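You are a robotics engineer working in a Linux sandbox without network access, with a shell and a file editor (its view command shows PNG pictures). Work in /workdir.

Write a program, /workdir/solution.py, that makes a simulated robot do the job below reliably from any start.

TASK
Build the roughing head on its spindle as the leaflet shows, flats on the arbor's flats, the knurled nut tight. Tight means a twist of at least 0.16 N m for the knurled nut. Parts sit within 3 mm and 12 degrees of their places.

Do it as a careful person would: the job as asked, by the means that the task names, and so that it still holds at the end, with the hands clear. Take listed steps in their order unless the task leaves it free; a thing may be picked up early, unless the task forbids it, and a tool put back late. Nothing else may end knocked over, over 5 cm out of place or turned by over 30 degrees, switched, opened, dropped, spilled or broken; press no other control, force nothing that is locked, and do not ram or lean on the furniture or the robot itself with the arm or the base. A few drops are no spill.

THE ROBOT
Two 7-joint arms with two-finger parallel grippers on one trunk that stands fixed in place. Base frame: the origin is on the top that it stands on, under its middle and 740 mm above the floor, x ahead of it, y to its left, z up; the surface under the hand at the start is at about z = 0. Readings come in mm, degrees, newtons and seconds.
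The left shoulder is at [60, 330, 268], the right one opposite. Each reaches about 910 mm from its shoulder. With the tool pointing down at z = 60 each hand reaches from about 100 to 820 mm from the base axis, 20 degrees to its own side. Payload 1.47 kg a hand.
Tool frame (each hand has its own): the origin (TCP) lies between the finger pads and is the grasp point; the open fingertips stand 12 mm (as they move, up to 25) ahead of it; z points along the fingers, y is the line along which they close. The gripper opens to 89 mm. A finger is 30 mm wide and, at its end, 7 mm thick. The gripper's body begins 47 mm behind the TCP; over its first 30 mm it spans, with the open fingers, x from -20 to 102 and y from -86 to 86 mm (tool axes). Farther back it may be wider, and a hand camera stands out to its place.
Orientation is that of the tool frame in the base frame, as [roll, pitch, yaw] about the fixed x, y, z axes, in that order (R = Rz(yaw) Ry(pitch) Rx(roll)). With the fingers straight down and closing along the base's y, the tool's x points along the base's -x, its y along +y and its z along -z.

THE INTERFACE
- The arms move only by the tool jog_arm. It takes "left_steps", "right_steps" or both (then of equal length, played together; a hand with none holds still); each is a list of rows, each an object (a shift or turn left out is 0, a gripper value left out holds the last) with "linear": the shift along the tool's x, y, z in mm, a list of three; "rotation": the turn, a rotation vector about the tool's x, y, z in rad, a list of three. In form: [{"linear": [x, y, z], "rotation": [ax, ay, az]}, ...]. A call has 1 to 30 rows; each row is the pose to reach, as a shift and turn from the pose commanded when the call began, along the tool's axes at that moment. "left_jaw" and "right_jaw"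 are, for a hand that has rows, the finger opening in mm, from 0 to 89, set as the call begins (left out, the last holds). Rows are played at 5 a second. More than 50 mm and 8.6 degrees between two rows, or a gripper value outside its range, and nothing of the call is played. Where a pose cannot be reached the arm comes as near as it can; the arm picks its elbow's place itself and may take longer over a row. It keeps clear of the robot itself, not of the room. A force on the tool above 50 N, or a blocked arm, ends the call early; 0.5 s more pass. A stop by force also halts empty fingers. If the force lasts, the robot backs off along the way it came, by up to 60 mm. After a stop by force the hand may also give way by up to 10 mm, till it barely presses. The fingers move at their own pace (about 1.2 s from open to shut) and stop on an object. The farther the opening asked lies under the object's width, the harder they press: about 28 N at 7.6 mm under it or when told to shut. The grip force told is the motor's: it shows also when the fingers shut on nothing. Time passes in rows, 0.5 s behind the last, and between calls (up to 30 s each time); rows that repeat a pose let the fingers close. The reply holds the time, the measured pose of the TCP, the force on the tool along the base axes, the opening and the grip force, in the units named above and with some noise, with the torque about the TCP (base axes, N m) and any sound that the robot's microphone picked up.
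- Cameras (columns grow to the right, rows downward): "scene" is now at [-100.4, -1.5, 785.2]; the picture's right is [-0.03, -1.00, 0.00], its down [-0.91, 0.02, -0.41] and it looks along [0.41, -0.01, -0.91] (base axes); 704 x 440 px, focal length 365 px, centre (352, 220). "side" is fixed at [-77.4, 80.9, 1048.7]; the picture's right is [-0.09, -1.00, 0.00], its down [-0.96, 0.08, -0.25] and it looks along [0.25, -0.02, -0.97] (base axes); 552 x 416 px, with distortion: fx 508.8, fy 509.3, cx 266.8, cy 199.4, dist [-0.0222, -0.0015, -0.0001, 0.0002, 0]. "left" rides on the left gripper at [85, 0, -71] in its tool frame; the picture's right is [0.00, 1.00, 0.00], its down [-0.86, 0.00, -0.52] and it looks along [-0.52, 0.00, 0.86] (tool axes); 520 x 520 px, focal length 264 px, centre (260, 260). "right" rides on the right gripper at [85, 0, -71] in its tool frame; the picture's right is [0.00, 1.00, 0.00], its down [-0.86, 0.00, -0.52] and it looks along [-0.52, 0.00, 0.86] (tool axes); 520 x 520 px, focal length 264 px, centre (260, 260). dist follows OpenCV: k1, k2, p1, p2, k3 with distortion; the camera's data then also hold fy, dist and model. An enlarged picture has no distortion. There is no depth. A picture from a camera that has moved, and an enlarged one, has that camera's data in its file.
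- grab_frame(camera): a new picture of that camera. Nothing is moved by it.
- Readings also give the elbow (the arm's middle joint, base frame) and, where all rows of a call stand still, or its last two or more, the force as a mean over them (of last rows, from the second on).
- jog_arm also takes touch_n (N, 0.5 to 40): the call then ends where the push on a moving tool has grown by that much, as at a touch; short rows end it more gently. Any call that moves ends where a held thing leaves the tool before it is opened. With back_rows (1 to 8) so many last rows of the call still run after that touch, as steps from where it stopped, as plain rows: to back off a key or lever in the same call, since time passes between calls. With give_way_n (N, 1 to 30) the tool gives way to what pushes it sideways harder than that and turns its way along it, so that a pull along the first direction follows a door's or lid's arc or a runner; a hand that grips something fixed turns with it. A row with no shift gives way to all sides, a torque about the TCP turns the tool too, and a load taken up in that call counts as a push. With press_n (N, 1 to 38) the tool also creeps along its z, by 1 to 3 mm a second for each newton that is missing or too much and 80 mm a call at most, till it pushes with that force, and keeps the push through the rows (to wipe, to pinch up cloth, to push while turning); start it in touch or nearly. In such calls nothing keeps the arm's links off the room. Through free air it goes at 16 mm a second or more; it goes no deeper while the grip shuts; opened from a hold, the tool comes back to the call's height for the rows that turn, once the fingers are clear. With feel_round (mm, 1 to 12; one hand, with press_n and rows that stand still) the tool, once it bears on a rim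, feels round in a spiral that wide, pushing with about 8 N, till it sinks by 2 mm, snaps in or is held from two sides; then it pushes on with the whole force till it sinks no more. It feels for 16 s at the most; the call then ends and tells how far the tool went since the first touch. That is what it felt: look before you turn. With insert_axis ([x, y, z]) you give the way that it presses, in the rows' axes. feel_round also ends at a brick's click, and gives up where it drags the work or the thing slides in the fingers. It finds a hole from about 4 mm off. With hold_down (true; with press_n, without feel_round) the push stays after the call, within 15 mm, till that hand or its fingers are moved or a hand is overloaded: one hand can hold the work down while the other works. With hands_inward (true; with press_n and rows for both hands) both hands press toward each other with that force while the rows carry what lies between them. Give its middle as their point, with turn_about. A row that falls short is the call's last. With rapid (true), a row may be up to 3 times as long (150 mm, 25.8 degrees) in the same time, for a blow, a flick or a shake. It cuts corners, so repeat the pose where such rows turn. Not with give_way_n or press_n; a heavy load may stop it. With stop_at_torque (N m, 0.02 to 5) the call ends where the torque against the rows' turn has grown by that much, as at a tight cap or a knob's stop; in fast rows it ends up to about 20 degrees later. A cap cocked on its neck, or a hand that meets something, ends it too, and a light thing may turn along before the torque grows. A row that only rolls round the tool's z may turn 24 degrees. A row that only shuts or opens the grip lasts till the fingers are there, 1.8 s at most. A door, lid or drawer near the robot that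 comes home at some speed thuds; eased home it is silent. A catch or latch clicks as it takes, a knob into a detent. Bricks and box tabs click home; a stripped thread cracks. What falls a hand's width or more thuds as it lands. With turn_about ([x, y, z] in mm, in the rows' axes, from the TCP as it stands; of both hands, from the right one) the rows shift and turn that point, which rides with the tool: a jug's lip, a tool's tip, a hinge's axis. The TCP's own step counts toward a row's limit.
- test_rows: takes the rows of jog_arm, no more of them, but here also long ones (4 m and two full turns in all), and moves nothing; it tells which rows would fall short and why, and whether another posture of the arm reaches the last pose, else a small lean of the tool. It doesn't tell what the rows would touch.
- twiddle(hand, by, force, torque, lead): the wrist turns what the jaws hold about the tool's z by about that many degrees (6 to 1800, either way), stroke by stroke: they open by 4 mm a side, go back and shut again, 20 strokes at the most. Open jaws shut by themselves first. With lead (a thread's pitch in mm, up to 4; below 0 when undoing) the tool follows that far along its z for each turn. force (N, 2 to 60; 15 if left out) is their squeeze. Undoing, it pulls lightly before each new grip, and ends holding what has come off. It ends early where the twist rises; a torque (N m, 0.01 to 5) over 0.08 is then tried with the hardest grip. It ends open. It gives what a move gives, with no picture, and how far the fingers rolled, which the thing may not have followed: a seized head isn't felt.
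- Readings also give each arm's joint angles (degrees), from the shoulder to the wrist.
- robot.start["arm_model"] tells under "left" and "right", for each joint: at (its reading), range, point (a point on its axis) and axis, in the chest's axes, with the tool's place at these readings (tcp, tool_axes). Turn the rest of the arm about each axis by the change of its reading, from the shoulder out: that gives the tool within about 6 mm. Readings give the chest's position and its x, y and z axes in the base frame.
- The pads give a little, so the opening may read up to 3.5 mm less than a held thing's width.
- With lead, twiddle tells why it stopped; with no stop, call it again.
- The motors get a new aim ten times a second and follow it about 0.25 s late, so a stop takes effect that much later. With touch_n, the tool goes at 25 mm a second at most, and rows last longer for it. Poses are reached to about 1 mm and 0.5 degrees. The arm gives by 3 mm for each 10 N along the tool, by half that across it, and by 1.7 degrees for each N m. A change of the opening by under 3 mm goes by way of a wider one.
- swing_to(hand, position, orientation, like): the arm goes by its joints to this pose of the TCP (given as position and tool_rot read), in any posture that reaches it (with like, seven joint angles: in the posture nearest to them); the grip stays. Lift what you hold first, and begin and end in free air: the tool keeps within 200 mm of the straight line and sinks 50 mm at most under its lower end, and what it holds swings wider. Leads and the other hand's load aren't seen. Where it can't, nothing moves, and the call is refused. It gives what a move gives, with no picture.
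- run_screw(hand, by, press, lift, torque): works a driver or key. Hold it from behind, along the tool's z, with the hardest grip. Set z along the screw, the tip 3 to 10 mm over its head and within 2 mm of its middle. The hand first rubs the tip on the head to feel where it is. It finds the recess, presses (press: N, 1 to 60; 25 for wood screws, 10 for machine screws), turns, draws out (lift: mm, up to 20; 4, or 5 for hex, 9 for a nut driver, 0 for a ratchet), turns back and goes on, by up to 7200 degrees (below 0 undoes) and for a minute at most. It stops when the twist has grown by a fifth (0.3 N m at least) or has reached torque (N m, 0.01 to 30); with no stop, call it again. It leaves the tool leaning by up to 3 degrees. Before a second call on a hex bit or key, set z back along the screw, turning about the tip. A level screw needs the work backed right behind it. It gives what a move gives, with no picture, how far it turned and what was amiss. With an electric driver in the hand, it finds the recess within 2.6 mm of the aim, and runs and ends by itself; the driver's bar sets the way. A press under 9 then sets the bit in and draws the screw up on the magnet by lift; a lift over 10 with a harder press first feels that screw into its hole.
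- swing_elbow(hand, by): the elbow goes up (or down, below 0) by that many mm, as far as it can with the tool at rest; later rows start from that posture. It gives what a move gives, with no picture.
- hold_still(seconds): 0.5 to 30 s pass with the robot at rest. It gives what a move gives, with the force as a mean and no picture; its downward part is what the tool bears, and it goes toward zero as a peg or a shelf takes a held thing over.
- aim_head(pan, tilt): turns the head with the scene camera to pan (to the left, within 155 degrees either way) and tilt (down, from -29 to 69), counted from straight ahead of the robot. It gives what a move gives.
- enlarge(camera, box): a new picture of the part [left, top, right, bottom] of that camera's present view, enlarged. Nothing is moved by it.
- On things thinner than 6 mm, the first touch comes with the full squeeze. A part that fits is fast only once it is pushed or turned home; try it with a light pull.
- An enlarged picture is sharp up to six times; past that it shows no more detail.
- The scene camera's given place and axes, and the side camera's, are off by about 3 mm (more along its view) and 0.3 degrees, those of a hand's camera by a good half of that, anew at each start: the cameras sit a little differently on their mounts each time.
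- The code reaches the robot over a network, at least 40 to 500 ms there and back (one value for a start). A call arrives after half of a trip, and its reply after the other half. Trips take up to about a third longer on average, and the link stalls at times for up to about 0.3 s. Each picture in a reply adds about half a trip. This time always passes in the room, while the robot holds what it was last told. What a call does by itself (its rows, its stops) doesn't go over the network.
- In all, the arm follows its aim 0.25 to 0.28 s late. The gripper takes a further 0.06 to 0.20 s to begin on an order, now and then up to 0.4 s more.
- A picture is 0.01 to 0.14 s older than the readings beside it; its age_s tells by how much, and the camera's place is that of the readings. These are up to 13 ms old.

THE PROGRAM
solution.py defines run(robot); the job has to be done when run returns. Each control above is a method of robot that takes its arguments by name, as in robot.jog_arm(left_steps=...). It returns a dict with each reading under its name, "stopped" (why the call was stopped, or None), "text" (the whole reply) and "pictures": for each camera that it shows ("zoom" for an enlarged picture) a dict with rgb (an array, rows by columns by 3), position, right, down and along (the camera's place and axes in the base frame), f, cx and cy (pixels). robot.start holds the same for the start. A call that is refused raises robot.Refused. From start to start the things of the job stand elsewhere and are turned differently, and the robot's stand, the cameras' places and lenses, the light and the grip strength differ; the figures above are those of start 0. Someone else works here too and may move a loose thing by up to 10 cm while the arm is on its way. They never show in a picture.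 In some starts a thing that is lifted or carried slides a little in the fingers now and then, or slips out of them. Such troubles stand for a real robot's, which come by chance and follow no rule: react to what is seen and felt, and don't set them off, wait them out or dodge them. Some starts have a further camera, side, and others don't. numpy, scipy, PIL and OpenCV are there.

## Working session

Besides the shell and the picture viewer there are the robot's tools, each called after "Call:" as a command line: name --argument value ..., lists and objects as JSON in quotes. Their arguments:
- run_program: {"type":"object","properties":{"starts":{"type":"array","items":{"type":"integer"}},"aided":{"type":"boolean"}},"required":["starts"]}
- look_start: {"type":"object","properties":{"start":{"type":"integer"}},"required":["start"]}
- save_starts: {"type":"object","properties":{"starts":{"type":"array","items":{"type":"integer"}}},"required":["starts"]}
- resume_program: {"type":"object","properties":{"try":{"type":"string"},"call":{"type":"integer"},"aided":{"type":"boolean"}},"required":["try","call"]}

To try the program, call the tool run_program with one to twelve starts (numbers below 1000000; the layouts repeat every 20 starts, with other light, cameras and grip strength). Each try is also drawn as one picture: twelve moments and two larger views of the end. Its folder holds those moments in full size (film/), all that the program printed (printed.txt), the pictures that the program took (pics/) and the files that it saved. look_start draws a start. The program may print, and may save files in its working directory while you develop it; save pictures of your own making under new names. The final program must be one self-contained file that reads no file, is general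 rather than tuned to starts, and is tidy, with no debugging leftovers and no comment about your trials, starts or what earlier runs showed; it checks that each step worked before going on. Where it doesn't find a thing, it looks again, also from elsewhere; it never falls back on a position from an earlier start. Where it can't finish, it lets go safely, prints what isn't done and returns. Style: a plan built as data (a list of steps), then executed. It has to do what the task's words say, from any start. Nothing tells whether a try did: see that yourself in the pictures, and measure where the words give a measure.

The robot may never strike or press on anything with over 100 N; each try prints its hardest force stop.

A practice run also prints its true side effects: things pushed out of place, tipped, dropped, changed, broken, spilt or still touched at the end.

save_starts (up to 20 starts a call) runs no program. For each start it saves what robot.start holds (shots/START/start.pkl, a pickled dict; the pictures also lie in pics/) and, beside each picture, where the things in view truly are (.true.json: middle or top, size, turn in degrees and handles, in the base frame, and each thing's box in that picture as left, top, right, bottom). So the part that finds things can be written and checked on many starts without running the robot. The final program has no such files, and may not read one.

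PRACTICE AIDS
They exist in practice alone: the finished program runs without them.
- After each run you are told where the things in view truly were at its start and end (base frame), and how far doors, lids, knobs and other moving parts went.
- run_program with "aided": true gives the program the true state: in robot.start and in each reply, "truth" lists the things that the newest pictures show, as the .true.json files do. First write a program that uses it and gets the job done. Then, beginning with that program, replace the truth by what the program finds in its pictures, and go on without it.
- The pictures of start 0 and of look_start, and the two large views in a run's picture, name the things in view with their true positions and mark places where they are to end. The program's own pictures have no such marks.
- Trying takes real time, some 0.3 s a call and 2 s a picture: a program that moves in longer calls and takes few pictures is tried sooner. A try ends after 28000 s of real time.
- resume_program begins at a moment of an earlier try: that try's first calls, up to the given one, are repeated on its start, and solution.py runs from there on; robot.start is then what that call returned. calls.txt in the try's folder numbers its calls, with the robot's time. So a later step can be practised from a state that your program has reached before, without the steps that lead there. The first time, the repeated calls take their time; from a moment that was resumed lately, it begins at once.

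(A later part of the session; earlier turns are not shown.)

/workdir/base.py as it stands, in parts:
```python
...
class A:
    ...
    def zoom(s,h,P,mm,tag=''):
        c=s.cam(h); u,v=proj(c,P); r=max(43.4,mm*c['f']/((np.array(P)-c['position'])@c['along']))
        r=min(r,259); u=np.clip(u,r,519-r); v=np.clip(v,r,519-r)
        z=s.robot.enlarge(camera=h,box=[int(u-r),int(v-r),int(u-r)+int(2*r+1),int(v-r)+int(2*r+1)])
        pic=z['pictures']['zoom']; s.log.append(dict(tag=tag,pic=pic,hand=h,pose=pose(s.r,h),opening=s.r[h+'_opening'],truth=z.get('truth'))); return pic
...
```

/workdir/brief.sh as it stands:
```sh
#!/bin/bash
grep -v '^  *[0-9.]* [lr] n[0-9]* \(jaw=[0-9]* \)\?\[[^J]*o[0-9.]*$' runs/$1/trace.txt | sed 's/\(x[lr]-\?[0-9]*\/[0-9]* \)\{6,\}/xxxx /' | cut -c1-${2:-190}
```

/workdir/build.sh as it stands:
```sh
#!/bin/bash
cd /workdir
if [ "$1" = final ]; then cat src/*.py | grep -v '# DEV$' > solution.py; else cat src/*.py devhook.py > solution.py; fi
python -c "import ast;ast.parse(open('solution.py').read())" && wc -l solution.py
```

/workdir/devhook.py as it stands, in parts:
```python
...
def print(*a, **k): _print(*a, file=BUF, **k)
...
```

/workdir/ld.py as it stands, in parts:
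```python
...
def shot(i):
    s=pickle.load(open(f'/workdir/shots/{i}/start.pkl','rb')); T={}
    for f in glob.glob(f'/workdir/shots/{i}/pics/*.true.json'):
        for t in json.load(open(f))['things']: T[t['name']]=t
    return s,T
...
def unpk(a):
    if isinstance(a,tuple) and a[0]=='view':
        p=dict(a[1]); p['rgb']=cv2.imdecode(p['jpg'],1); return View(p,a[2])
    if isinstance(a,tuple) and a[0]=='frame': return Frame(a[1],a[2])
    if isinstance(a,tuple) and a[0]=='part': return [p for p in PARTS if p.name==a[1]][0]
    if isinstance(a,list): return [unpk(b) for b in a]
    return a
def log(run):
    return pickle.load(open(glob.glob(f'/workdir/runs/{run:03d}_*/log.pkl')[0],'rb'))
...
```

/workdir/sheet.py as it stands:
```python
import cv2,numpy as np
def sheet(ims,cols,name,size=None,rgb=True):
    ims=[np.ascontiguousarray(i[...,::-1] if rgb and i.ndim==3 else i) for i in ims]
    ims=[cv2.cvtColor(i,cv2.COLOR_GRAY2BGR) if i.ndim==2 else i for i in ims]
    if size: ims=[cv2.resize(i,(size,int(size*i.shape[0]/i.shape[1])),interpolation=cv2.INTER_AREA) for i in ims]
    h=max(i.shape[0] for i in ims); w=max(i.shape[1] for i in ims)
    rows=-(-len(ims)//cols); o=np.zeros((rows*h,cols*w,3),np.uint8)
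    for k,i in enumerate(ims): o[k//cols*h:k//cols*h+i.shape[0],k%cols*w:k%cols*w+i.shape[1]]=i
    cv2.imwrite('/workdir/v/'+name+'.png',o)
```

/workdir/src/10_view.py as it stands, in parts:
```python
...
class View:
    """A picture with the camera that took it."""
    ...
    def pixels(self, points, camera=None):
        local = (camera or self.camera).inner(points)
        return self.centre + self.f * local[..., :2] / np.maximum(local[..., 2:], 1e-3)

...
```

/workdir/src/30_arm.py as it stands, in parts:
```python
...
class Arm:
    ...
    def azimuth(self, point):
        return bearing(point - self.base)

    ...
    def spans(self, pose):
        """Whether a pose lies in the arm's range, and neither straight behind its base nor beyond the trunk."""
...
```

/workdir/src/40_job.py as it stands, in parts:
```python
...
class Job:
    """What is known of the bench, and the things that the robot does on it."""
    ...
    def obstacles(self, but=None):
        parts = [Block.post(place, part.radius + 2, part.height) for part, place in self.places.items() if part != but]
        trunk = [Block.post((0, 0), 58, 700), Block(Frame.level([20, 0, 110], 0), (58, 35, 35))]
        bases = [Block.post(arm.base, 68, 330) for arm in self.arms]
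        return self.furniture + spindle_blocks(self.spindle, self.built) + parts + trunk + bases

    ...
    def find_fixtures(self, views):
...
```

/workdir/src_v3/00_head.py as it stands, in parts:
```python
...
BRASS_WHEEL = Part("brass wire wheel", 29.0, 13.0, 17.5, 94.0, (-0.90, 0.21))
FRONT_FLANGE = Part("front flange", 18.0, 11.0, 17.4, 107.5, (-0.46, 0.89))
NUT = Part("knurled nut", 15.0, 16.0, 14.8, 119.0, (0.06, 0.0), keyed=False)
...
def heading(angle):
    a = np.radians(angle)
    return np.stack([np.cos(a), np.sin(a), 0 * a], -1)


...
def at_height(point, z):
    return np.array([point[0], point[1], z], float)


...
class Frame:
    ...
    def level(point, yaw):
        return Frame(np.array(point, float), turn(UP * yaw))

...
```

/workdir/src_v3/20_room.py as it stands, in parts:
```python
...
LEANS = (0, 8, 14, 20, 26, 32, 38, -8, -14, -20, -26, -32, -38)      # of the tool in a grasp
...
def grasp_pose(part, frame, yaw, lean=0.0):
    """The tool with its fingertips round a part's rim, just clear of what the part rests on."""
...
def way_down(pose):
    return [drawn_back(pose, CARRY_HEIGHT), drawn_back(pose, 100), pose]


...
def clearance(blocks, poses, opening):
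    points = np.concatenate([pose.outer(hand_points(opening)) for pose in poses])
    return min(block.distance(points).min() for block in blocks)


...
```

```bash
cd /workdir && sed -n 96,108p runs/036_start1400/calls.txt | tr '\n' ';'; python - <<'E'
import cv2
from sheet import sheet
ims=[cv2.imread(f'/workdir/runs/036_start1400/pics/{n}.png') for n in ('115_zoom','118_zoom','125_zoom','130_zoom')]
sheet(ims,4,'a',size=330,rgb=False)
E
cat runs/036_start1402/calls.txt | awk '{printf "%s %s %s;",$1,$2,substr($4,1,3)}' | cut -c1500-4200; python - <<'E'
import json,glob
for f in sorted(glob.glob('/workdir/runs/036_start1402/pics/*zoom.json'))[18:52]:
    d=json.load(open(f)); print(f.split('/')[-1][:3], [round(x) for x in d.get('position')],end='; ')
E
```

```text
96 209.4 s jog_arm;97 210.8 s jog_arm;98 211.0 s test_rows;99 213.0 s jog_arm;100 215.0 s jog_arm;101 215.1 s enlarge;102 220.8 s jog_arm;103 223.9 s swing_to;104 229.5 s jog_arm;105 229.6 s enlarge;106 232.2 s jog_arm;107 232.3 s enlarge;108 237.5 s jog_arm;1.8 enl;120 243.4 jog;121 244.4 jog;122 247.9 jog;123 249.7 jog;124 251.8 jog;125 253.0 jog;126 253.2 enl;127 256.7 tes;128 260.3 jog;129 260.5 enl;130 265.8 jog;131 266.0 enl;132 269.1 jog;133 271.0 jog;134 272.5 jog;135 272.7 tes;136 277.7 jog;137 280.1 jog;138 280.3 enl;139 280.7 enl;140 283.2 jog;141 283.5 enl;142 288.1 jog;143 288.4 gra;144 291.2 aim;145 291.4 gra;146 293.6 aim;147 293.7 gra;148 295.7 aim;149 295.9 gra;150 296.2 tes;151 298.4 jog;152 298.6 gra;153 299.0 tes;154 301.4 jog;155 301.6 gra;156 301.9 tes;157 304.8 jog;158 305.0 gra;159 310.9 jog;160 311.1 tes;161 313.2 jog;162 313.5 gra;163 313.8 tes;164 316.1 jog;165 316.4 gra;166 316.8 tes;167 319.1 jog;168 319.3 gra;169 328.9 tes;170 330.9 jog;171 331.1 enl;172 336.6 jog;173 336.8 enl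;174 339.3 jog;175 339.5 enl;176 339.9 enl;177 340.2 tes;178 342.8 jog;179 343.0 enl;180 343.3 tes;181 347.2 jog;182 347.4 enl;183 359.6 tes;184 362.9 jog;185 368.9 jog;186 371.7 jog;187 373.7 jog;188 375.3 jog;189 380.9 tes;190 381.1 tes;191 381.3 tes;192 385.5 jog;193 386.4 jog;194 388.7 jog;195 388.9 enl;196 394.7 jog;197 395.6 jog;198 399.8 jog;199 400.0 enl;200 402.6 jog;201 402.8 enl;202 406.7 jog;203 406.9 gra;204 409.6 aim;205 409.8 gra;206 411.9 aim;207 412.2 gra;208 413.9 aim;209 414.1 gra;210 414.5 tes;211 416.6 jog;212 416.9 gra;213 417.3 tes;214 420.4 jog;215 420.6 gra;216 420.9 tes;217 423.1 jog;218 423.3 gra;219 429.1 jog;220 429.3 tes;221 432.2 jog;222 432.5 gra;223 432.8 tes;224 435.2 jog;225 435.4 gra;226 435.7 tes;227 438.6 jog;228 438.8 gra;229 448.9 tes;230 454.5 jog;231 455.9 jog;232 456.2 enl;233 461.4 jog;234 461.6 enl;235 463.2 jog;236 463.4 enl;237 463.9 enl;238 464.2 tes;239 467.3 jog;240 467.5 enl;241 467.8 tes;242 471.7 jog;243 472.0 enl;244 480.9 jog;245 481.0 gra;246 483.9 aim;247 484.1 gra;248 486.2 aim;249 486.4 gra;250 488.2 aim;251 488.4 gra;252 488.7 tes;253 491.6 jog;254 491.8 gra;255 492.2 tes;256 494.6 jog;257 494.9 gra;258 495.2 tes;259 498.1 jog;260 498.4 gra;261 504.2 jog;262 504.4 tes;263 506.6 jog;264 506.8 gra;265 507.3 tes;266 509.6 jog;267 509.8 gra;268 510.1 tes;269 512.4 jog;270 512.6 gra;271 522.4 jog;272 522.6 enl;273 525.2 jog;274 525.4 enl;275 529.1 jog;276 529.4 gra;277 532.1 aim;278 532.3 gra;279 534.5 aim;280 534.7 gra;281 536.4 aim;282 536.6 gra;283 537.0 tes;284 539.1 jog;285 539.3 gra;286 539.7 tes;287 542.0 jog;288 542.3 gra;289 542.6 tes;290 545.5 jog;291 545.8 gra;292 551.6 jog;293 551.9 tes;294 554.8 jog;295 555.0 gra;296 555.4 tes;297 557.8 jog;298 558.0 gra;299 558.3 tes;300 561.2 jog;301 561.4 gra;302 576.0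 jog;303 576.2 tes;304 576.4 tes;305 576.7 tes;306 576.9 tes;307 577.2 tes;308 583.0 jog;309 584.9 jog;310 585.1 enl;311 590.2 jog;312 5
115 [238, -31, 144]; 123 [366, -115, 253]; 132 [365, -115, 253]; 136 [349, -543, 255]; 138 [352, -545, 145]; 146 [335, -78, 254]; 154 [335, -79, 255]; 157 [469, -494, 257]; 160 [464, -496, 148]; 168 [266, -71, 259]; 169 [266, -71, 259]; 171 [335, -79, 256]; 203 [198, -25, 221]; 205 [183, -64, 117]; 207 [198, -30, 222]; 208 [198, -29, 222]; 211 [247, -83, 233]; 214 [126, -29, 231]; 229 [354, -494, 290]; 233 [355, -97, 256]; 236 [372, -170, 256]; 268 [78, -750, 257]; 270 [78, -749, 150]; 273 [78, -749, 256]; 274 [78, -749, 256]; 277 [11, -721, 255]; 280 [142, -715, 257]; 310 [355, -98, 255]; 312 [372, -168, 256]; 349 [133, -198, 255]; 351 [131, -198, 148]; 353 [133, -198, 256]; 354 [133, -198, 256]; 358 [178, -143, 256]; 
```

View /workdir/v/a.png

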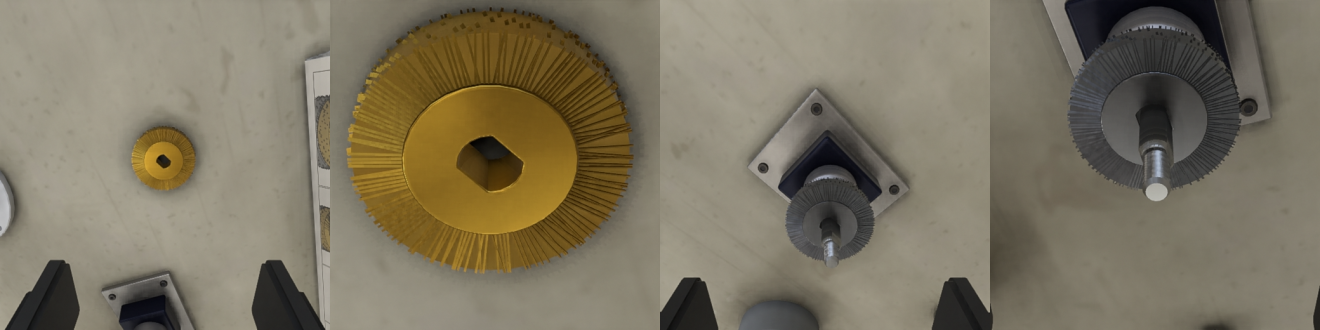

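```bash
cd /workdir && ./build.sh
```

```text
1547 solution.py
```

Call:
run_program --starts '[1400,1402,1407]'

```text
start 1400: the program ran to its end; ended at 1431 s after 862 calls; force stops 0; side effects: none; picture: runs/037_start1400/film.png
truly, at the start (base frame, mm): back flange middle [139.0, 224.0, 6.0], turned -109.0 degrees; steel wire wheel middle [299.0, 47.0, 7.0], turned -162.0 degrees; brass wire wheel middle [275.0, 293.0, 7.0], turned -64.0 degrees; front flange middle [51.0, -160.0, 6.0], turned 101.0 degrees; knurled nut middle [166.0, -123.0, 8.0], turned 132.0 degrees; leaflet middle [497.0, 119.0, 133.0], turned -91.0 degrees
truly, at the end (base frame, mm): back flange middle [190.0, 101.0, 76.0], turned -91.0 degrees; steel wire wheel middle [190.0, 100.0, 88.0], turned -90.0 degrees; brass wire wheel middle [190.0, 99.0, 101.0], turned -91.0 degrees; front flange middle [23.0, 24.0, 6.0], turned -71.0 degrees; knurled nut middle [166.0, -123.0, 8.0], turned 132.0 degrees
Setback: the part slipped out of the fingers
Setback: the part slipped out of the fingers
Setback: the front flange is nowhere to be seen
Setback: the front flange is nowhere to be seen
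TUMBLED#82 front m0.13 [ 53. -23.  16.] tilt 56 None NONE
Setback: the front flange is nowhere to be seen
Setback: the front flange is nowhere to be seen
Setback: the front flange is nowhere to be seen
Setback: the front flange is nowhere to be seen
Setback: the front flange is nowhere to be seen
Setback: the front flange is nowhere to be seen
Setback: the front flange is nowhere to be seen
Setback: the front flange is nowhere to be seen
Setback: the front flange is nowhere to be seen
Setback: the front flange is nowhere to be seen
Setback: the front flange is nowhere to be seen
Not done: seat the front flange; start the knurled nut; tighten the knurled nut; take the hands clear cpu 397

start 1402: the program ran to its end; ended at 440 s after 151 calls; force stops 0; side effects: none; picture: runs/037_start1402/film.png
truly, at the start (base frame, mm): back flange middle [373.0, -53.0, 6.0], turned -94.0 degrees; steel wire wheel middle [342.0, -282.0, 7.0], turned -32.0 degrees; brass wire wheel middle [164.0, -134.0, 7.0], turned 104.0 degrees; front flange middle [283.0, -492.0, 6.0], turned -8.0 degrees; knurled nut middle [386.0, -464.0, 8.0], turned -155.0 degrees; leaflet middle [570.0, -42.0, 133.0], turned -86.0 degrees; parts bin middle [600.0, -600.0, 35.0], turned -87.0 degrees
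truly, at the end (base frame, mm): back flange middle [290.0, -150.0, 76.0], turned 88.0 degrees; steel wire wheel middle [290.0, -150.0, 88.0], turned -92.0 degrees; brass wire wheel middle [290.0, -150.0, 101.0], turned 88.0 degrees; front flange middle [290.0, -151.0, 113.0], turned 87.0 degrees; knurled nut middle [290.0, -150.0, 127.0], turned -26.0 degrees
Setback: the part slipped out of the fingers
The roughing head is built and its nut is tight. cpu 60

start 1407: the program ran to its end; ended at 471 s after 173 calls; force stops 0; side effects: none; picture: runs/037_start1407/film.png
truly, at the start (base frame, mm): back flange middle [368.0, -148.0, 6.0], turned -80.0 degrees; steel wire wheel middle [175.0, -212.0, 7.0], turned -146.0 degrees; brass wire wheel middle [377.0, 12.0, 7.0], turned 29.0 degrees; front flange middle [296.0, -245.0, 6.0], turned 79.0 degrees; knurled nut middle [402.0, -264.0, 8.0], turned 151.0 degrees; leaflet middle [551.0, -32.0, 133.0], turned -92.0 degrees
truly, at the end (base frame, mm): back flange middle [290.0, -99.0, 76.0], turned -90.0 degrees; steel wire wheel middle [290.0, -99.0, 88.0], turned -90.0 degrees; brass wire wheel middle [290.0, -100.0, 101.0], turned 90.0 degrees; front flange middle [290.0, -100.0, 113.0], turned 86.0 degrees; knurled nut middle [290.0, -100.0, 127.0], turned 64.0 degrees
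The roughing head is built and its nut is tight. cpu 69
```

```bash
cd /workdir; for s in 1400 1402; do echo == $s; grep -n -B4 -A3 "slipped out" runs/037_start$s/trace.txt | sed 's/JOINTS \[[^]]*\]//' | cut -c1-170; done; grep -n "SIGHT.*front\|front.*TUMB\|TUMB\|grasp" runs/037_start1400/trace.txt | sed -n 14,44p | cut -c1-130
```

```text
== 1400
42-  119.6 r n7 touch=7 [247.6 -69.8 23.6] tw-0 e[-2.3 -0.7 -1.2] J-30/-39/94 F[0 0 -1] T-0.02 o64.1
43-  121.2 r n1 [249.5 -68.5 24.8] tw-0 e[-0.4 0.6 0. ] J-30/-39/94 F[0 0 0] T0.04 o64.1
44-  123.1 r n3 jaw=32 [249.5 -68.5 24.9] tw-0 e[0. 0. 0.1] J-30/-39/94 F[0 0 0] T0.01 o44.0
45-  125.1 r n4 [248.6 -68.9 183.8] tw-0 e[-1.1 -0.6 -1.2] J-12/-51/57 F[0 0 0] T0.03 o32.1 STOP 4: the held thing left the tool
46:Setback: the part slipped out of the fingers
47-  127.3 r n3 jaw=89 [248.6 -68.8 183.7] tw-0 e[0. 0.1 -0.1] J-12/-51/57 F[0 0 1] T-0.01 o88.8
48-   SIGHT#9 back  1.08 [257. -73.] steel 0.23 [295.  41.] brass 0.00 [241.  79.] front 0.00 [ 169. -121.]
49-   SIGHT#10 knurl 1.67 [ 165. -125.]
--
128-> grip front flange  
129-  281.5 r n8 touch=7 [54.1 -158. 28.9] tw-51 e[0.2 -0.8 -0.8] J21/-25/61 F[1 0 1] T0.03 o55.6
130-  283.3 r n3 jaw=24 [54.1 -158. 29. ] tw-51 e[0. 0. 0.1] J21/-25/61 F[1 0 0] T-0.01 o35.7
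131-  285.3 r n5 [111.9 -104.4 186.1] tw-36 e[0.4 4.2 1.1] J17/-35/43 F[-1 0 -1] T0.01 o23.6 STOP 5: the held thing left the tool
132:Setback: the part slipped out of the fingers
133-  287.5 r n3 jaw=89 [111.9 -104.5 186. ] tw-36 e[0. -0.1 -0.1] J17/-35/43 F[0 0 0] T0.01 o88.8
134-   SIGHT#29 front 0.94 [ 44. -58.]
135-   SIGHT#30 knurl 1.73 [ 166. -122.]
== 1402
30-  81.7 r n7 touch=7 [351.5 22.8 24.6] tw-0 e[0.6 -0.3 -0.2] J-66/-40/116 F[0 0 0] T0.00 o64.1
31-  83.6 r n3 jaw=32 [351.4 22.9 24.9] tw-0 e[-0.1 0.1 0.3] J-66/-40/116 F[-1 0 0] T0.02 o43.4
32-  85.2 r n4 [352.1 22.5 185.7] tw-0 e[0.1 0.1 0.7] J-45/-30/86 F[0 0 0] T-0.02 o44.2
33-  87.7 r n5 [288.4 -151.9 184.2] tw28 e[-1.7 -0.9 -0.5] J-12/-48/45 F[0 0 -1] T-0.05 o32.0 STOP 5: the held thing left the tool heard: thud
34:Setback: the part slipped out of the fingers
35-  89.9 r n3 jaw=89 [288.4 -151.8 184.1] tw28 e[0. 0.1 -0.1] J-12/-48/45 F[0 1 1] T-0.01 o88.8
36-   SIGHT#11 back  1.00 [ 220. -154.] steel 1.77 [ 342. -284.] brass 1.94 [ 162. -136.] front 0.00 [ 164. -132.]
37-   SIGHT#12 knurl 0.16 [ 264. -224.]
124:   SIGHT#26 front 2.10 [  54. -158.]
134:   SIGHT#29 front 0.94 [ 44. -58.]
138:   SIGHT#31 front 0.30 [ 42. -64.]
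148:   SIGHT#33 front 2.02 [ 42. -60.]
152:   SIGHT#35 front 0.02 [ 34. -70.]
161:   SIGHT#37 front 0.17 [ 34. -70.]
165:   SIGHT#39 front 0.00 [ 30. -70.]
174:   SIGHT#41 front 0.05 [ 52. -72.]
184:   SIGHT#45 front 0.37 [ 44. -64.]
193:   SIGHT#47 front 3.73 [ 42. -60.]
197:   SIGHT#49 front 0.26 [ 42. -62.]
208:   SIGHT#51 front 2.02 [ 42. -60.]
213:   SIGHT#53 front 0.00 [ 146. -350.]
223:   SIGHT#55 front 0.10 [ 36. -74.]
227:   SIGHT#57 front 0.00 [ 544. -278.]
237:   SIGHT#59 front 0.09 [ 48. -46.]
246:   SIGHT#63 front 0.50 [ 42. -64.]
249:   SIGHT#65 front 0.24 [ 44. -64.]
260:   SIGHT#67 front 1.90 [ 42. -62.]
264:   SIGHT#69 front 0.00 [ 544. -278.]
273:   SIGHT#71 front 0.33 [ 42. -48.]
279:   SIGHT#73 front 0.00 [ 174. -398.]
289:   SIGHT#75 front 0.17 [ 48. -48.]
293:   grasp left yaw -42 lean 38 [ 48. -48.  11.] tilt 0
295:   SIGHT#77 front 0.01 [ 36. -48.]
300:   SIGHT#80 front 0.00 [160.  30.]
304:TUMBLED#82 front m0.13 [ 53. -23.  16.] tilt 56 None NONE
308:   SIGHT#83 front 0.00 [ 158. -370.]
318:   SIGHT#85 front 0.00 [ 150. -356.]
327:   SIGHT#89 front 0.00 [ 142. -344.]
336:   SIGHT#91 front 0.00 [-52. -94.]
```

View /workdir/runs/037_start1400/film.png

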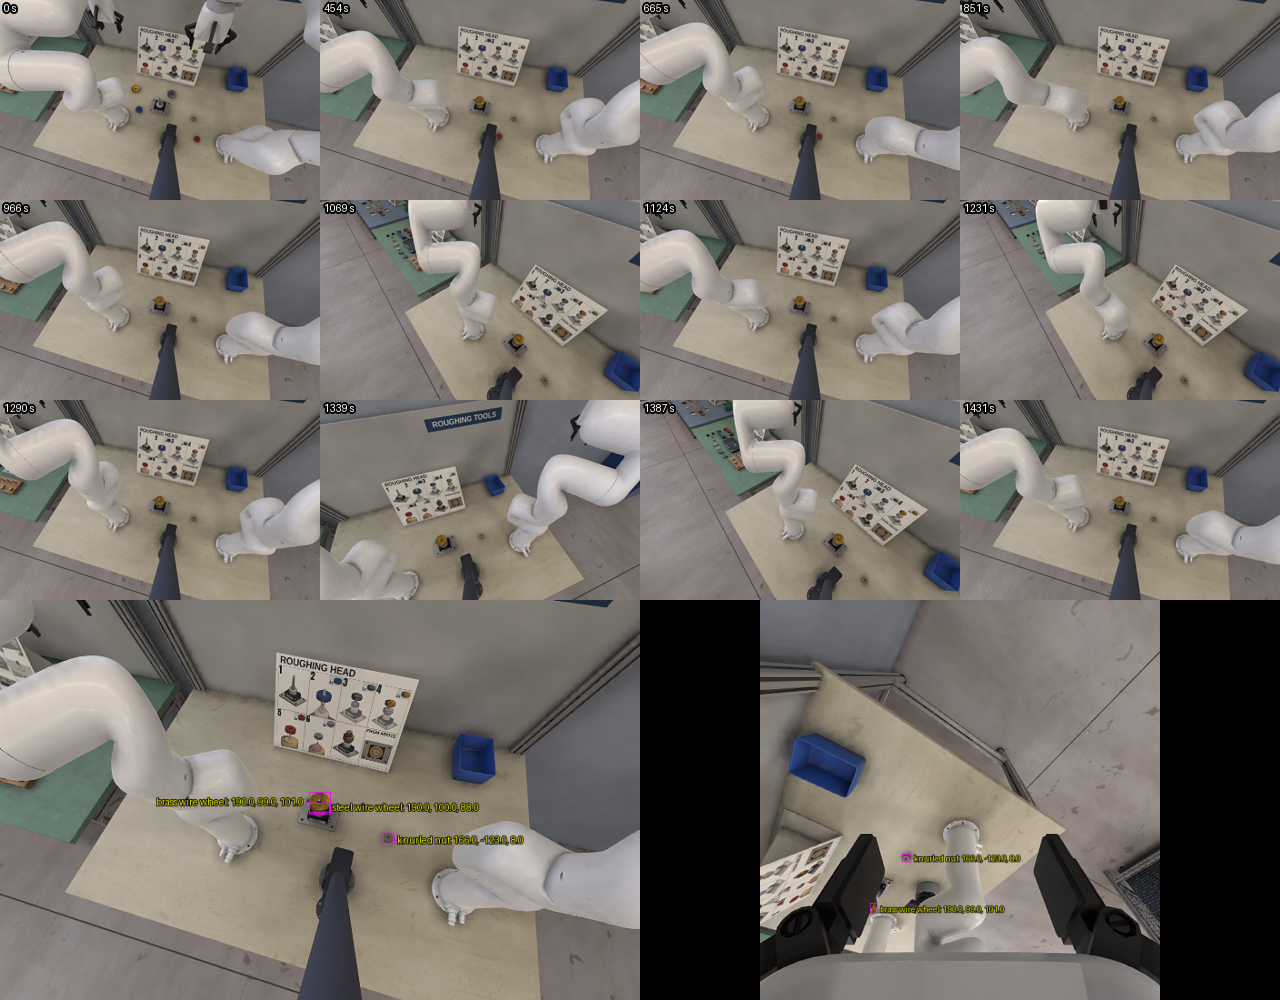

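```bash
cd /workdir && sed -n 134,152p runs/037_start1400/trace.txt | cut -c1-150; sed -n 289,306p runs/037_start1400/trace.txt | sed 's/JOINTS \[[^]]*\]//'| cut -c1-150; cat > t22.py <<'E'
from ld import *
L=pickle.load(open('runs/037_start1400/log.pkl','rb'))
ims=[]
for k,n in ((29,0),(33,-1),(33,-2),(33,-4),(77,0),(80,0)):
    v=unpk(L[k][1])[0][n]; p=v.pixels(np.array([35,-40,10.])); w=int(v.f*110/np.linalg.norm(v.camera.origin-[35,-40,10]))
    im=cv2.getRectSubPix(v.rgb,(2*w,2*w),(float(p[0]),float(p[1]))); ims.append(cv2.resize(im,(330,330),interpolation=cv2.INTER_CUBIC))
v=unpk(L[82][1])[0]; ims+= [cv2.resize(x.rgb,(330,330)) for x in v[:2]]
sheet(ims,4,'a')
E
python t22.py
```

```text
   SIGHT#29 front 0.94 [ 44. -58.]
   SIGHT#30 knurl 1.73 [ 166. -122.]
  295.3 r n20 [280.5 -641.4 475.5] tw-0 e[2.5 -0.2 -4.5] J-31/-12/-18 F[1 1 0] T-0.01 o88.8
xl39/32 xl39/38 xl40/26 xl30/20 xl30/26 xl30/32 xl49/32 xl49/38 > search 
   SIGHT#31 front 0.30 [ 42. -64.]
   SIGHT#32 knurl 1.54 [ 170. -128.]
  306.3 l n7 jaw=89 [419.4 459. 359.2] tw0 e[2.3 -1.1 -0.8] J-40/-29/15 F[-1 1 0] T-0.01 o88.7
  309.7 l n8 jaw=89 [402.9 172. 359.5] tw-0 e[-1.5 2.5 -0.5] J-16/-35/29 F[0 0 1] T-0.01 o88.7
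  312.1 l n7 jaw=89 [220.5 -15.5 362.3] tw-0 e[-0.1 -1.2 2.3] J3/-42/40 F[0 1 0] T0.02 o88.7
  317.3 l n21 [274.5 643.8 475.8] tw-0 e[-3.5 2.4 -4.2] J-40/-11/-12 F[-1 0 0] T0.02 o88.7
  319.7 r n7 jaw=89 [412.2 -459.5 364.8] tw0 e[-4.9 0.4 4.8] J-16/-29/-2 F[0 0 1] T0.00 o88.8
  320.5 r n1 jaw=89 [416.3 -459.3 360.7] tw-0 e[-0.8 0.6 0.7] J-16/-29/-2 F[-1 0 0] T-0.03 o88.8
  323.9 r n8 jaw=89 [407.6 -170.2 360.6] tw0 e[3.2 -0.9 0.6] J4/-29/15 F[0 0 0] T-0.01 o88.8
  326.3 r n7 jaw=89 [217.1 11.7 359.8] tw-0 e[-3.5 -2.8 -0.2] J24/-35/29 F[-1 0 -1] T-0.02 o88.8
   SIGHT#33 front 2.02 [ 42. -60.]
   SIGHT#34 knurl 9.75 [ 168. -124.]
  348.6 r n21 [279.9 -640.3 480.2] tw-0 e[1.9 0.9 0.2] J-21/-13/-26 F[0 0 -1] T-0.01 o88.8
xl40/26 xl39/32 xl39/38 xl30/20 xl30/26 xl30/32 > search 
   SIGHT#35 front 0.02 [ 34. -70.]
   SIGHT#75 front 0.17 [ 48. -48.]
   SIGHT#76 knurl 9.09 [ 168. -124.]
  817.7 r n21 [276.5 -634.1 479. ] tw-0 e[-1.5 7.1 -1. ] J-57/-13/2  F[0 0 0] T0.02 o88.8
  818.6 r n1 [278.9 -642.7 479.8] tw0 e[0.9 -1.5 -0.2] J-57/-11/1 F[1 -1 0] T-0.02 o88.8
   grasp left yaw -42 lean 38 [ 48. -48.  11.] tilt 0
  824.2 l n24 jaw=56 [124. -120.6 188.9] tw41 e[-1.6 -3.1 3.9] J38/32/43 F[-1 0 1] T0.00 o56.0
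   SIGHT#77 front 0.01 [ 36. -48.]
   SIGHT#78 knurl 0.47 [158.  30.]
  830.3 l n9 touch=7 [77.2 -74.9 77.6] tw46 e[0.6 -1.4 -2. ] J38/31/42 F[-1 -1 0] T-0.01 o56.0
   FIT#79 front flange None met 0.08 0.25 sup 0.42  [ 36.73 -53.24  10.4 ] yaw 8.9 tilt [0.34 1.17]
  832.3 l n4 [126.5 -116.6 186.6] tw40 e[-0.5 3.3 1.6] J38/31/42 F[0 0 0] T-0.02 o56.0
   SIGHT#80 front 0.00 [160.  30.]
   SIGHT#81 knurl 0.51 [158.  30.]
  835.2 l n8 [126.9 -118. 186. ] tw-17 e[0.4 -1.4 -0.6] J30/36/52 F[0 0 1] T0.03 o56.0
  839.6 l n17 [126.4 -117.4 186.2] tw96 e[-0.1 -0.8 -0.4] J43/29/36 F[0 1 0] T-0.01 o56.0
TUMBLED#82 front m0.13 [ 53. -23.  16.] tilt 56 None NONE
> search 
  850.4 l n22 [280. 639.6 485.6] tw0 e[2. -1.8 5.6] J0/-16/-41 F[0 0 0] T0.04 o56.0
```

View /workdir/v/a.png

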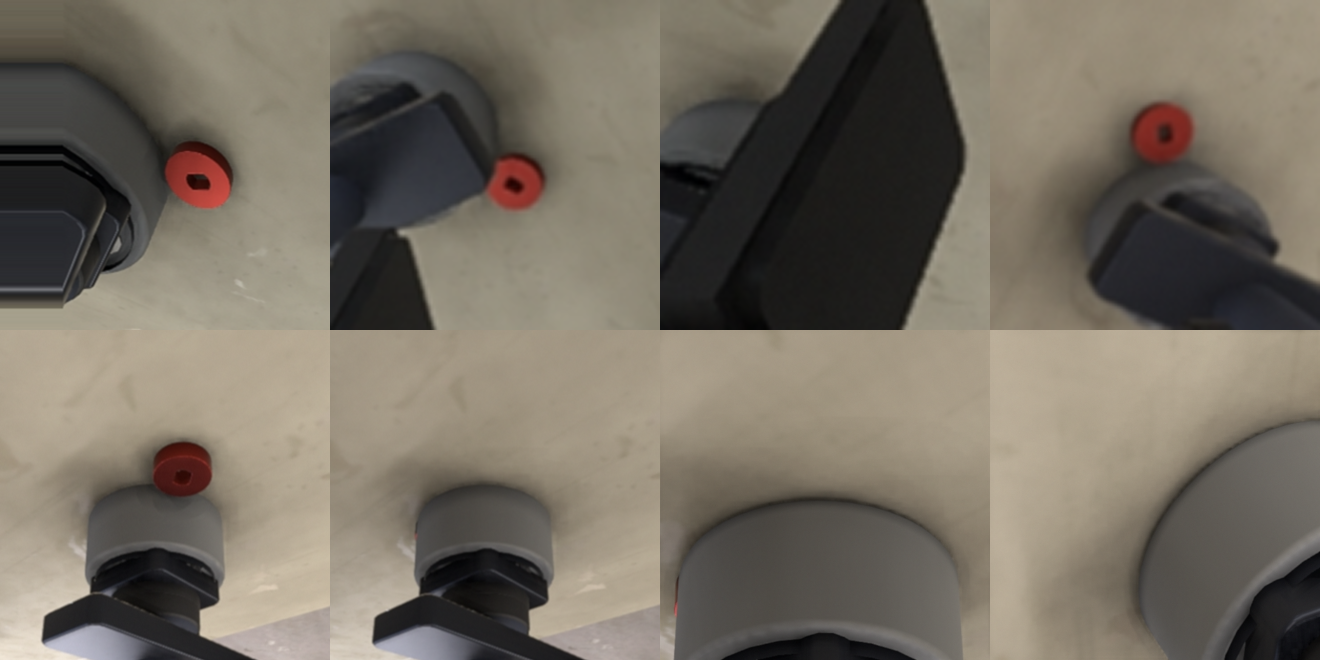

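```bash
cd /workdir && cat > t23.py <<'E'
from ld import *
class R: pass
s,T=shot(300); r=R(); r.start=s; j=Job(r)
j.find_fixtures([View(s['pictures'][n]) for n in ('scene','left','right')]); j.fitter=j.arms[1]
def opts(part,place,leans,extra):
    frame=Frame.level(at_height(place,part.height),0); blocks=j.obstacles(but=part); opening=2*part.radius+extra; out={}
    for arm,lean,twist in product(j.arms,leans,range(-140,141,10)):
        pose=grasp_pose(part,frame,arm.azimuth(frame.origin)+twist,lean)
        if not arm.spans(pose): continue
        room=clearance(blocks,way_down(pose),opening)
        if room>-3: out.setdefault(arm.name[0],[]).append((round(room),lean,twist))
    return out
for part in (FRONT_FLANGE,NUT,BRASS_WHEEL):
  print(part.name)
  for a in range(-180,1,20):
    p=(53+part.radius)*heading(a)
    o=[opts(part,p,L,20) for L in (LEANS,(-44,-50,-56))]
    print(' ',a,p[:2].round(),*['| '+' '.join('%s%d%s'%(k,len(v),max(v)) for k,v in x.items()) for x in o])
E
python t23.py
```

```text
front flange
  -180 [-71.  -0.] |  | 
  -160 [-67. -24.] |  | 
  -140 [-54. -46.] |  | 
  -120 [-35. -61.] |  | 
  -100 [-12. -70.] |  | 
  -80 [ 12. -70.] |  | 
  -60 [ 36. -61.] | l5(0, 20, 30) | l2(1, -56, -140)
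  -40 [ 54. -46.] | l2(1, 38, 50) r1(1, 32, -130) | l4(-1, -56, -120) r2(-1, -56, 60)
  -20 [ 67. -24.] | l2(1, 38, 70) r2(1, 38, -110) | l3(-1, -56, -100) r3(-1, -56, 80)
  0 [71.  0.] | l3(1, 38, 90) r3(1, 38, -90) | l2(-1, -56, -90) r2(-1, -56, 90)
knurled nut
  -180 [-68.  -0.] |  | 
  -160 [-64. -23.] |  | 
  -140 [-52. -44.] |  | 
  -120 [-34. -59.] |  | 
  -100 [-12. -67.] |  | 
  -80 [ 12. -67.] |  | 
  -60 [ 34. -59.] |  | l1(-2, -56, -140)
  -40 [ 52. -44.] |  | l1(0, -56, -130) r1(0, -56, 50)
  -20 [ 64. -23.] | l1(-3, 38, 70) r1(-3, 38, -110) | l1(-1, -56, -110) r1(-1, -56, 70)
  0 [68.  0.] |  | l1(-2, -56, -90) r1(0, -56, 90)
brass wire wheel
  -180 [-82.  -0.] |  | 
  -160 [-77. -28.] |  | 
  -140 [-63. -53.] |  | 
  -120 [-41. -71.] |  | 
  -100 [-14. -81.] | r1(-1, 14, 130) | r1(-2, -56, -60)
  -80 [ 14. -81.] |  | 
  -60 [ 41. -71.] | l18(12, 32, 40) | l6(10, -56, -130) r1(-3, -56, 60)
  -40 [ 63. -53.] | l17(18, 38, 50) r7(11, 38, -120) | l4(4, -56, -140) r2(-1, -56, 60)
  -20 [ 77. -28.] | l18(16, 38, 70) r17(16, 38, -110) | l6(-1, -56, -100) r5(-1, -56, 90)
  0 [82.  0.] | l14(8, 38, 80) r14(11, 32, -80) | l2(-1, -56, -100) r2(-1, -56, 90)
```

```bash
cd /workdir && cat runs/036_start1407/calls.txt | awk '{printf "%s %s %s;",$1,$2,substr($4,1,3)}' | tr ';' '\n' | sed -n 108,150p | tr '\n' ';'; echo; python - <<'E'
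import json,glob
for f in sorted(glob.glob('/workdir/runs/036_start1407/pics/*zoom.json'))[-14:]:
    d=json.load(open(f)); print(f.split('/')[-1][:3], [round(x) for x in d.get('position')],end='; ')
E
echo; grep -n -A16 "grip knurled" runs/037_start1407/trace.txt | cut -c1-170 | head -60; cat runs/037_start1407/why.txt | cut -c1-400
```

```text
108 221.8 jog;109 222.0 enl;110 224.2 jog;111 225.1 jog;112 228.4 jog;113 230.2 jog;114 232.2 jog;115 233.3 jog;116 233.5 enl;117 238.7 tes;118 244.2 jog;119 245.1 jog;120 245.3 enl;121 250.5 jog;122 250.7 enl;123 253.8 jog;124 255.7 jog;125 257.6 jog;126 257.8 tes;127 257.9 tes;128 261.5 tes;129 267.0 jog;130 268.5 jog;131 270.0 jog;132 272.8 jog;133 274.4 jog;134 275.9 jog;135 280.9 tes;136 282.6 jog;137 282.8 enl;138 288.0 jog;139 288.1 enl;140 291.3 jog;141 292.2 jog;142 294.1 jog;143 295.5 jog;144 295.7 tes;145 299.4 jog;146 299.6 enl;147 300.9 jog;148 301.8 jog;149 302.7 jog;150 303.6 jog;
122 [265, -18, 252]; 126 [376, -212, 255]; 128 [375, -214, 148]; 136 [364, -61, 257]; 144 [365, -60, 252]; 149 [349, -327, 256]; 151 [350, -327, 149]; 168 [422, -214, 255]; 171 [424, -212, 148]; 178 [257, -23, 260]; 189 [367, -136, 255]; 190 [367, -136, 255]; 199 [375, -115, 255]; 205 [345, -162, 256]; 
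126:> grip knurled nut  
127-  257.2 r n7 touch=7 [402.2 -263.3 28.1] tw-140 e[-0.4 -0.1 0. ] J-59/7/67 F[0 1 0] T-0.01 o49.7
128-  259.1 r n3 jaw=18 [402. -263.4 28. ] tw-140 e[-0.2 -0.1 -0.1] J-59/7/67 F[0 0 0] T0.02 o29.7
129-  261.0 r n4 [403.3 -261.9 185.1] tw-140 e[0.6 0.6 0.1] J-41/-30/48 F[-1 -1 -1] T-0.02 o29.7
130-xr70/0 xr40/0 Setback: the arm can't turn the knurled nut to fit the arbor
131-> set_down
132-  269.1 r n24 [347.9 -244.4 185.4] tw6 e[-0.8 -0.8 0.4] J-2/-33/17 F[-1 0 -1] T0.02 o29.7
133-  270.6 r n4 [340.6 -240.8 185.1] tw30 e[0.8 -0.1 0.1] J2/-34/14 F[1 1 -1] T-0.03 o29.7
134-  272.1 r n4 [340. -239.9 52.6] tw30 e[-0.5 0.1 -0.4] J1/-13/17 F[0 0 -1] T-0.02 o29.7
135-  274.9 r n9 touch=4 [340.3 -239.6 28. ] tw30 e[-0.3 0.2 1. ] J0/-6/18 F[0 0 0] T0.03 o29.7 STOP 9: TOUCH
136-  276.6 r n3 jaw=46 [340.3 -239.6 27.9] tw30 e[0. 0. -0.1] J0/-6/18 F[0 -1 -1] T0.02 o45.6
137-  278.1 r n4 [339.5 -240.8 185.6] tw30 e[0.1 -0.6 0.6] J3/-34/13 F[0 0 1] T0.00 o45.6
138-   grasp right yaw 18 lean 0 [ 339.74 -239.78   16.  ] tilt 0
139-  283.7 r n5 jaw=50 [339.8 -239.8 184.1] tw-0 e[0.1 -0. -0.9] J-2/-34/19 F[0 0 0] T0.01 o49.7
140-   SIGHT#28 knurl 1.91 [ 344. -238.]
141-  289.1 r n8 touch=7 [342.6 -237.7 77.6] tw0 e[-1.1 0.1 -0.5] J-3/-18/23 F[0 0 0] T0.00 o49.7
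142-   FIT#29 knurled nut [ 341.93 -238.71   17.45] yaw 0.1 tilt [-0.29  0.03] met 1.00 1.00 sup 1.38 collar 0.08 
143:> grip knurled nut  
144-  292.3 r n7 touch=7 [342.9 -239.3 28.1] tw-0 e[1.8 -0.3 -0. ] J-5/-6/25 F[0 1 0] T-0.01 o49.7
145-  293.3 r n1 [340.4 -238.3 28.6] tw-0 e[-0.7 0.7 0.5] J-5/-6/25 F[0 0 1] T-0.02 o49.7
146-  295.2 r n3 jaw=18 [341.1 -238.7 28.9] tw-0 e[0.7 -0.4 0.3] J-5/-6/25 F[1 0 0] T-0.01 o29.6
147-  296.8 r n4 [340.5 -237.8 183. ] tw-0 e[-0.5 0.6 -2. ] J-3/-34/20 F[0 0 -1] T0.02 o29.6
148-  300.7 r n15 [288.8 -100.4 189.6] tw70 e[-1.3 -0.6 0.9] J27/-27/16 F[0 0 -1] T0.02 o29.6
149-   FIT#30 knurled nut [ 289.8  -100.37  177.2 ] yaw 97.1 tilt [-0.07 -0.09] met 1.00 1.00 sup 1.59 collar 0.07 
150-   held [-0.98  0.42 12.56] was [-0.14  0.26 12.9 ] dyaw 0.2 tilt [-0.16  0.27]
151-  302.2 r n1 [290.4 -99.2 166.4] tw70 e[0.9 -0.1 0. ] J27/-25/17 F[0 0 -1] T-0.02 o29.6
152-  303.1 r n1 [290.2 -99.3 166.1] tw70 e[0.7 -0.2 0.7] J27/-25/17 F[0 0 0] T0.01 o29.6
153-  304.0 r n1 [288.6 -98.7 165.4] tw69 e[-0.9 0.4 0. ] J27/-24/17 F[0 1 -1] T-0.03 o29.6
154-  304.9 r n1 [289.6 -99.3 165.3] tw70 e[0.1 -0.2 -0.1] J27/-25/17 F[-1 0 0] T-0.04 o29.6
155-  306.9 r n9 touch=5 [289.8 -99.7 154.9] tw70 e[0.3 -0.6 7.3] J27/-24/17 F[0 0 0] T-0.03 o29.6 STOP 7: TOUCH
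156-  308.6 r n5 press=5 [289.8 -99.7 154.9] tw70 e[0. 0. 0.] J27/-24/17 F[-2 -1 5] T0.00 o29.6
157-  313.2 r n20 press=5 [290.3 -100.1 154.5] tw-70 e[-1.2 -0.3 -0.4] J3/-28/40 F[-3 -3 5] T-0.01 o29.6
158-  315.4 r n3 jaw=46 [290.3 -100.2 154.4] tw-70 e[0. -0.1 -0.1] J3/-28/40 F[0 1 0] T0.02 o46.1
159-  316.2 r n1 [290.9 -98.7 183.6] tw-70 e[0.2 1.4 -1.4] J3/-31/38 F[1 -1 0] T0.03 o46.1
40.6 right from [ 292. -100.  197.] tw110 J[0.4, -34.8, 40.1, 146.3, 24.3, 63.8, -130.8] to [ 364. -146.   25.] tw-60: ['right hand would fall short: row 26, 27, 28, 29, 30 (row 26: joint 2, 7 at its end (1 is at the shoulder); short by 3.0 mm and 60.0 degrees; another posture of the arm reaches the last pose)']
261.0 right from [ 403. -262.  185.] tw-140 J[-41.3, -30.8, 48.7, 143.2, 25.7, 61.2, 118.4] to [290. -99. 147.] tw70: ["right hand would fall short: row 22, 23, 24, 25, 26, 27, 28, 29, 30 (row 22: the arm would meet the robot's body; short by 3.0 mm and 110.0 degrees; another posture of the arm reaches the last pose)"]
261.0 right from [ 403. -262.  185.] tw-140 J[-41.3, -30.8, 48.7, 143.2, 25.7, 61.2, 118.4] to [291. -99. 147.] tw40: ["right hand would fall short: row 25, 26, 27, 28, 29, 30 (row 25: the arm would meet the robot's body; short by 2.0 mm and 116.0 degrees; another posture of the arm reaches the last pose)"]
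```

```bash
cd /workdir && ./build.sh final && md5sum solution.py v/final_v2.py runs/036_start1400/solution.py
```

```text
1438 solution.py
73863c132963051f3ce6c36f0bdcae0b  solution.py
73863c132963051f3ce6c36f0bdcae0b  v/final_v2.py
73863c132963051f3ce6c36f0bdcae0b  runs/036_start1400/solution.py
```

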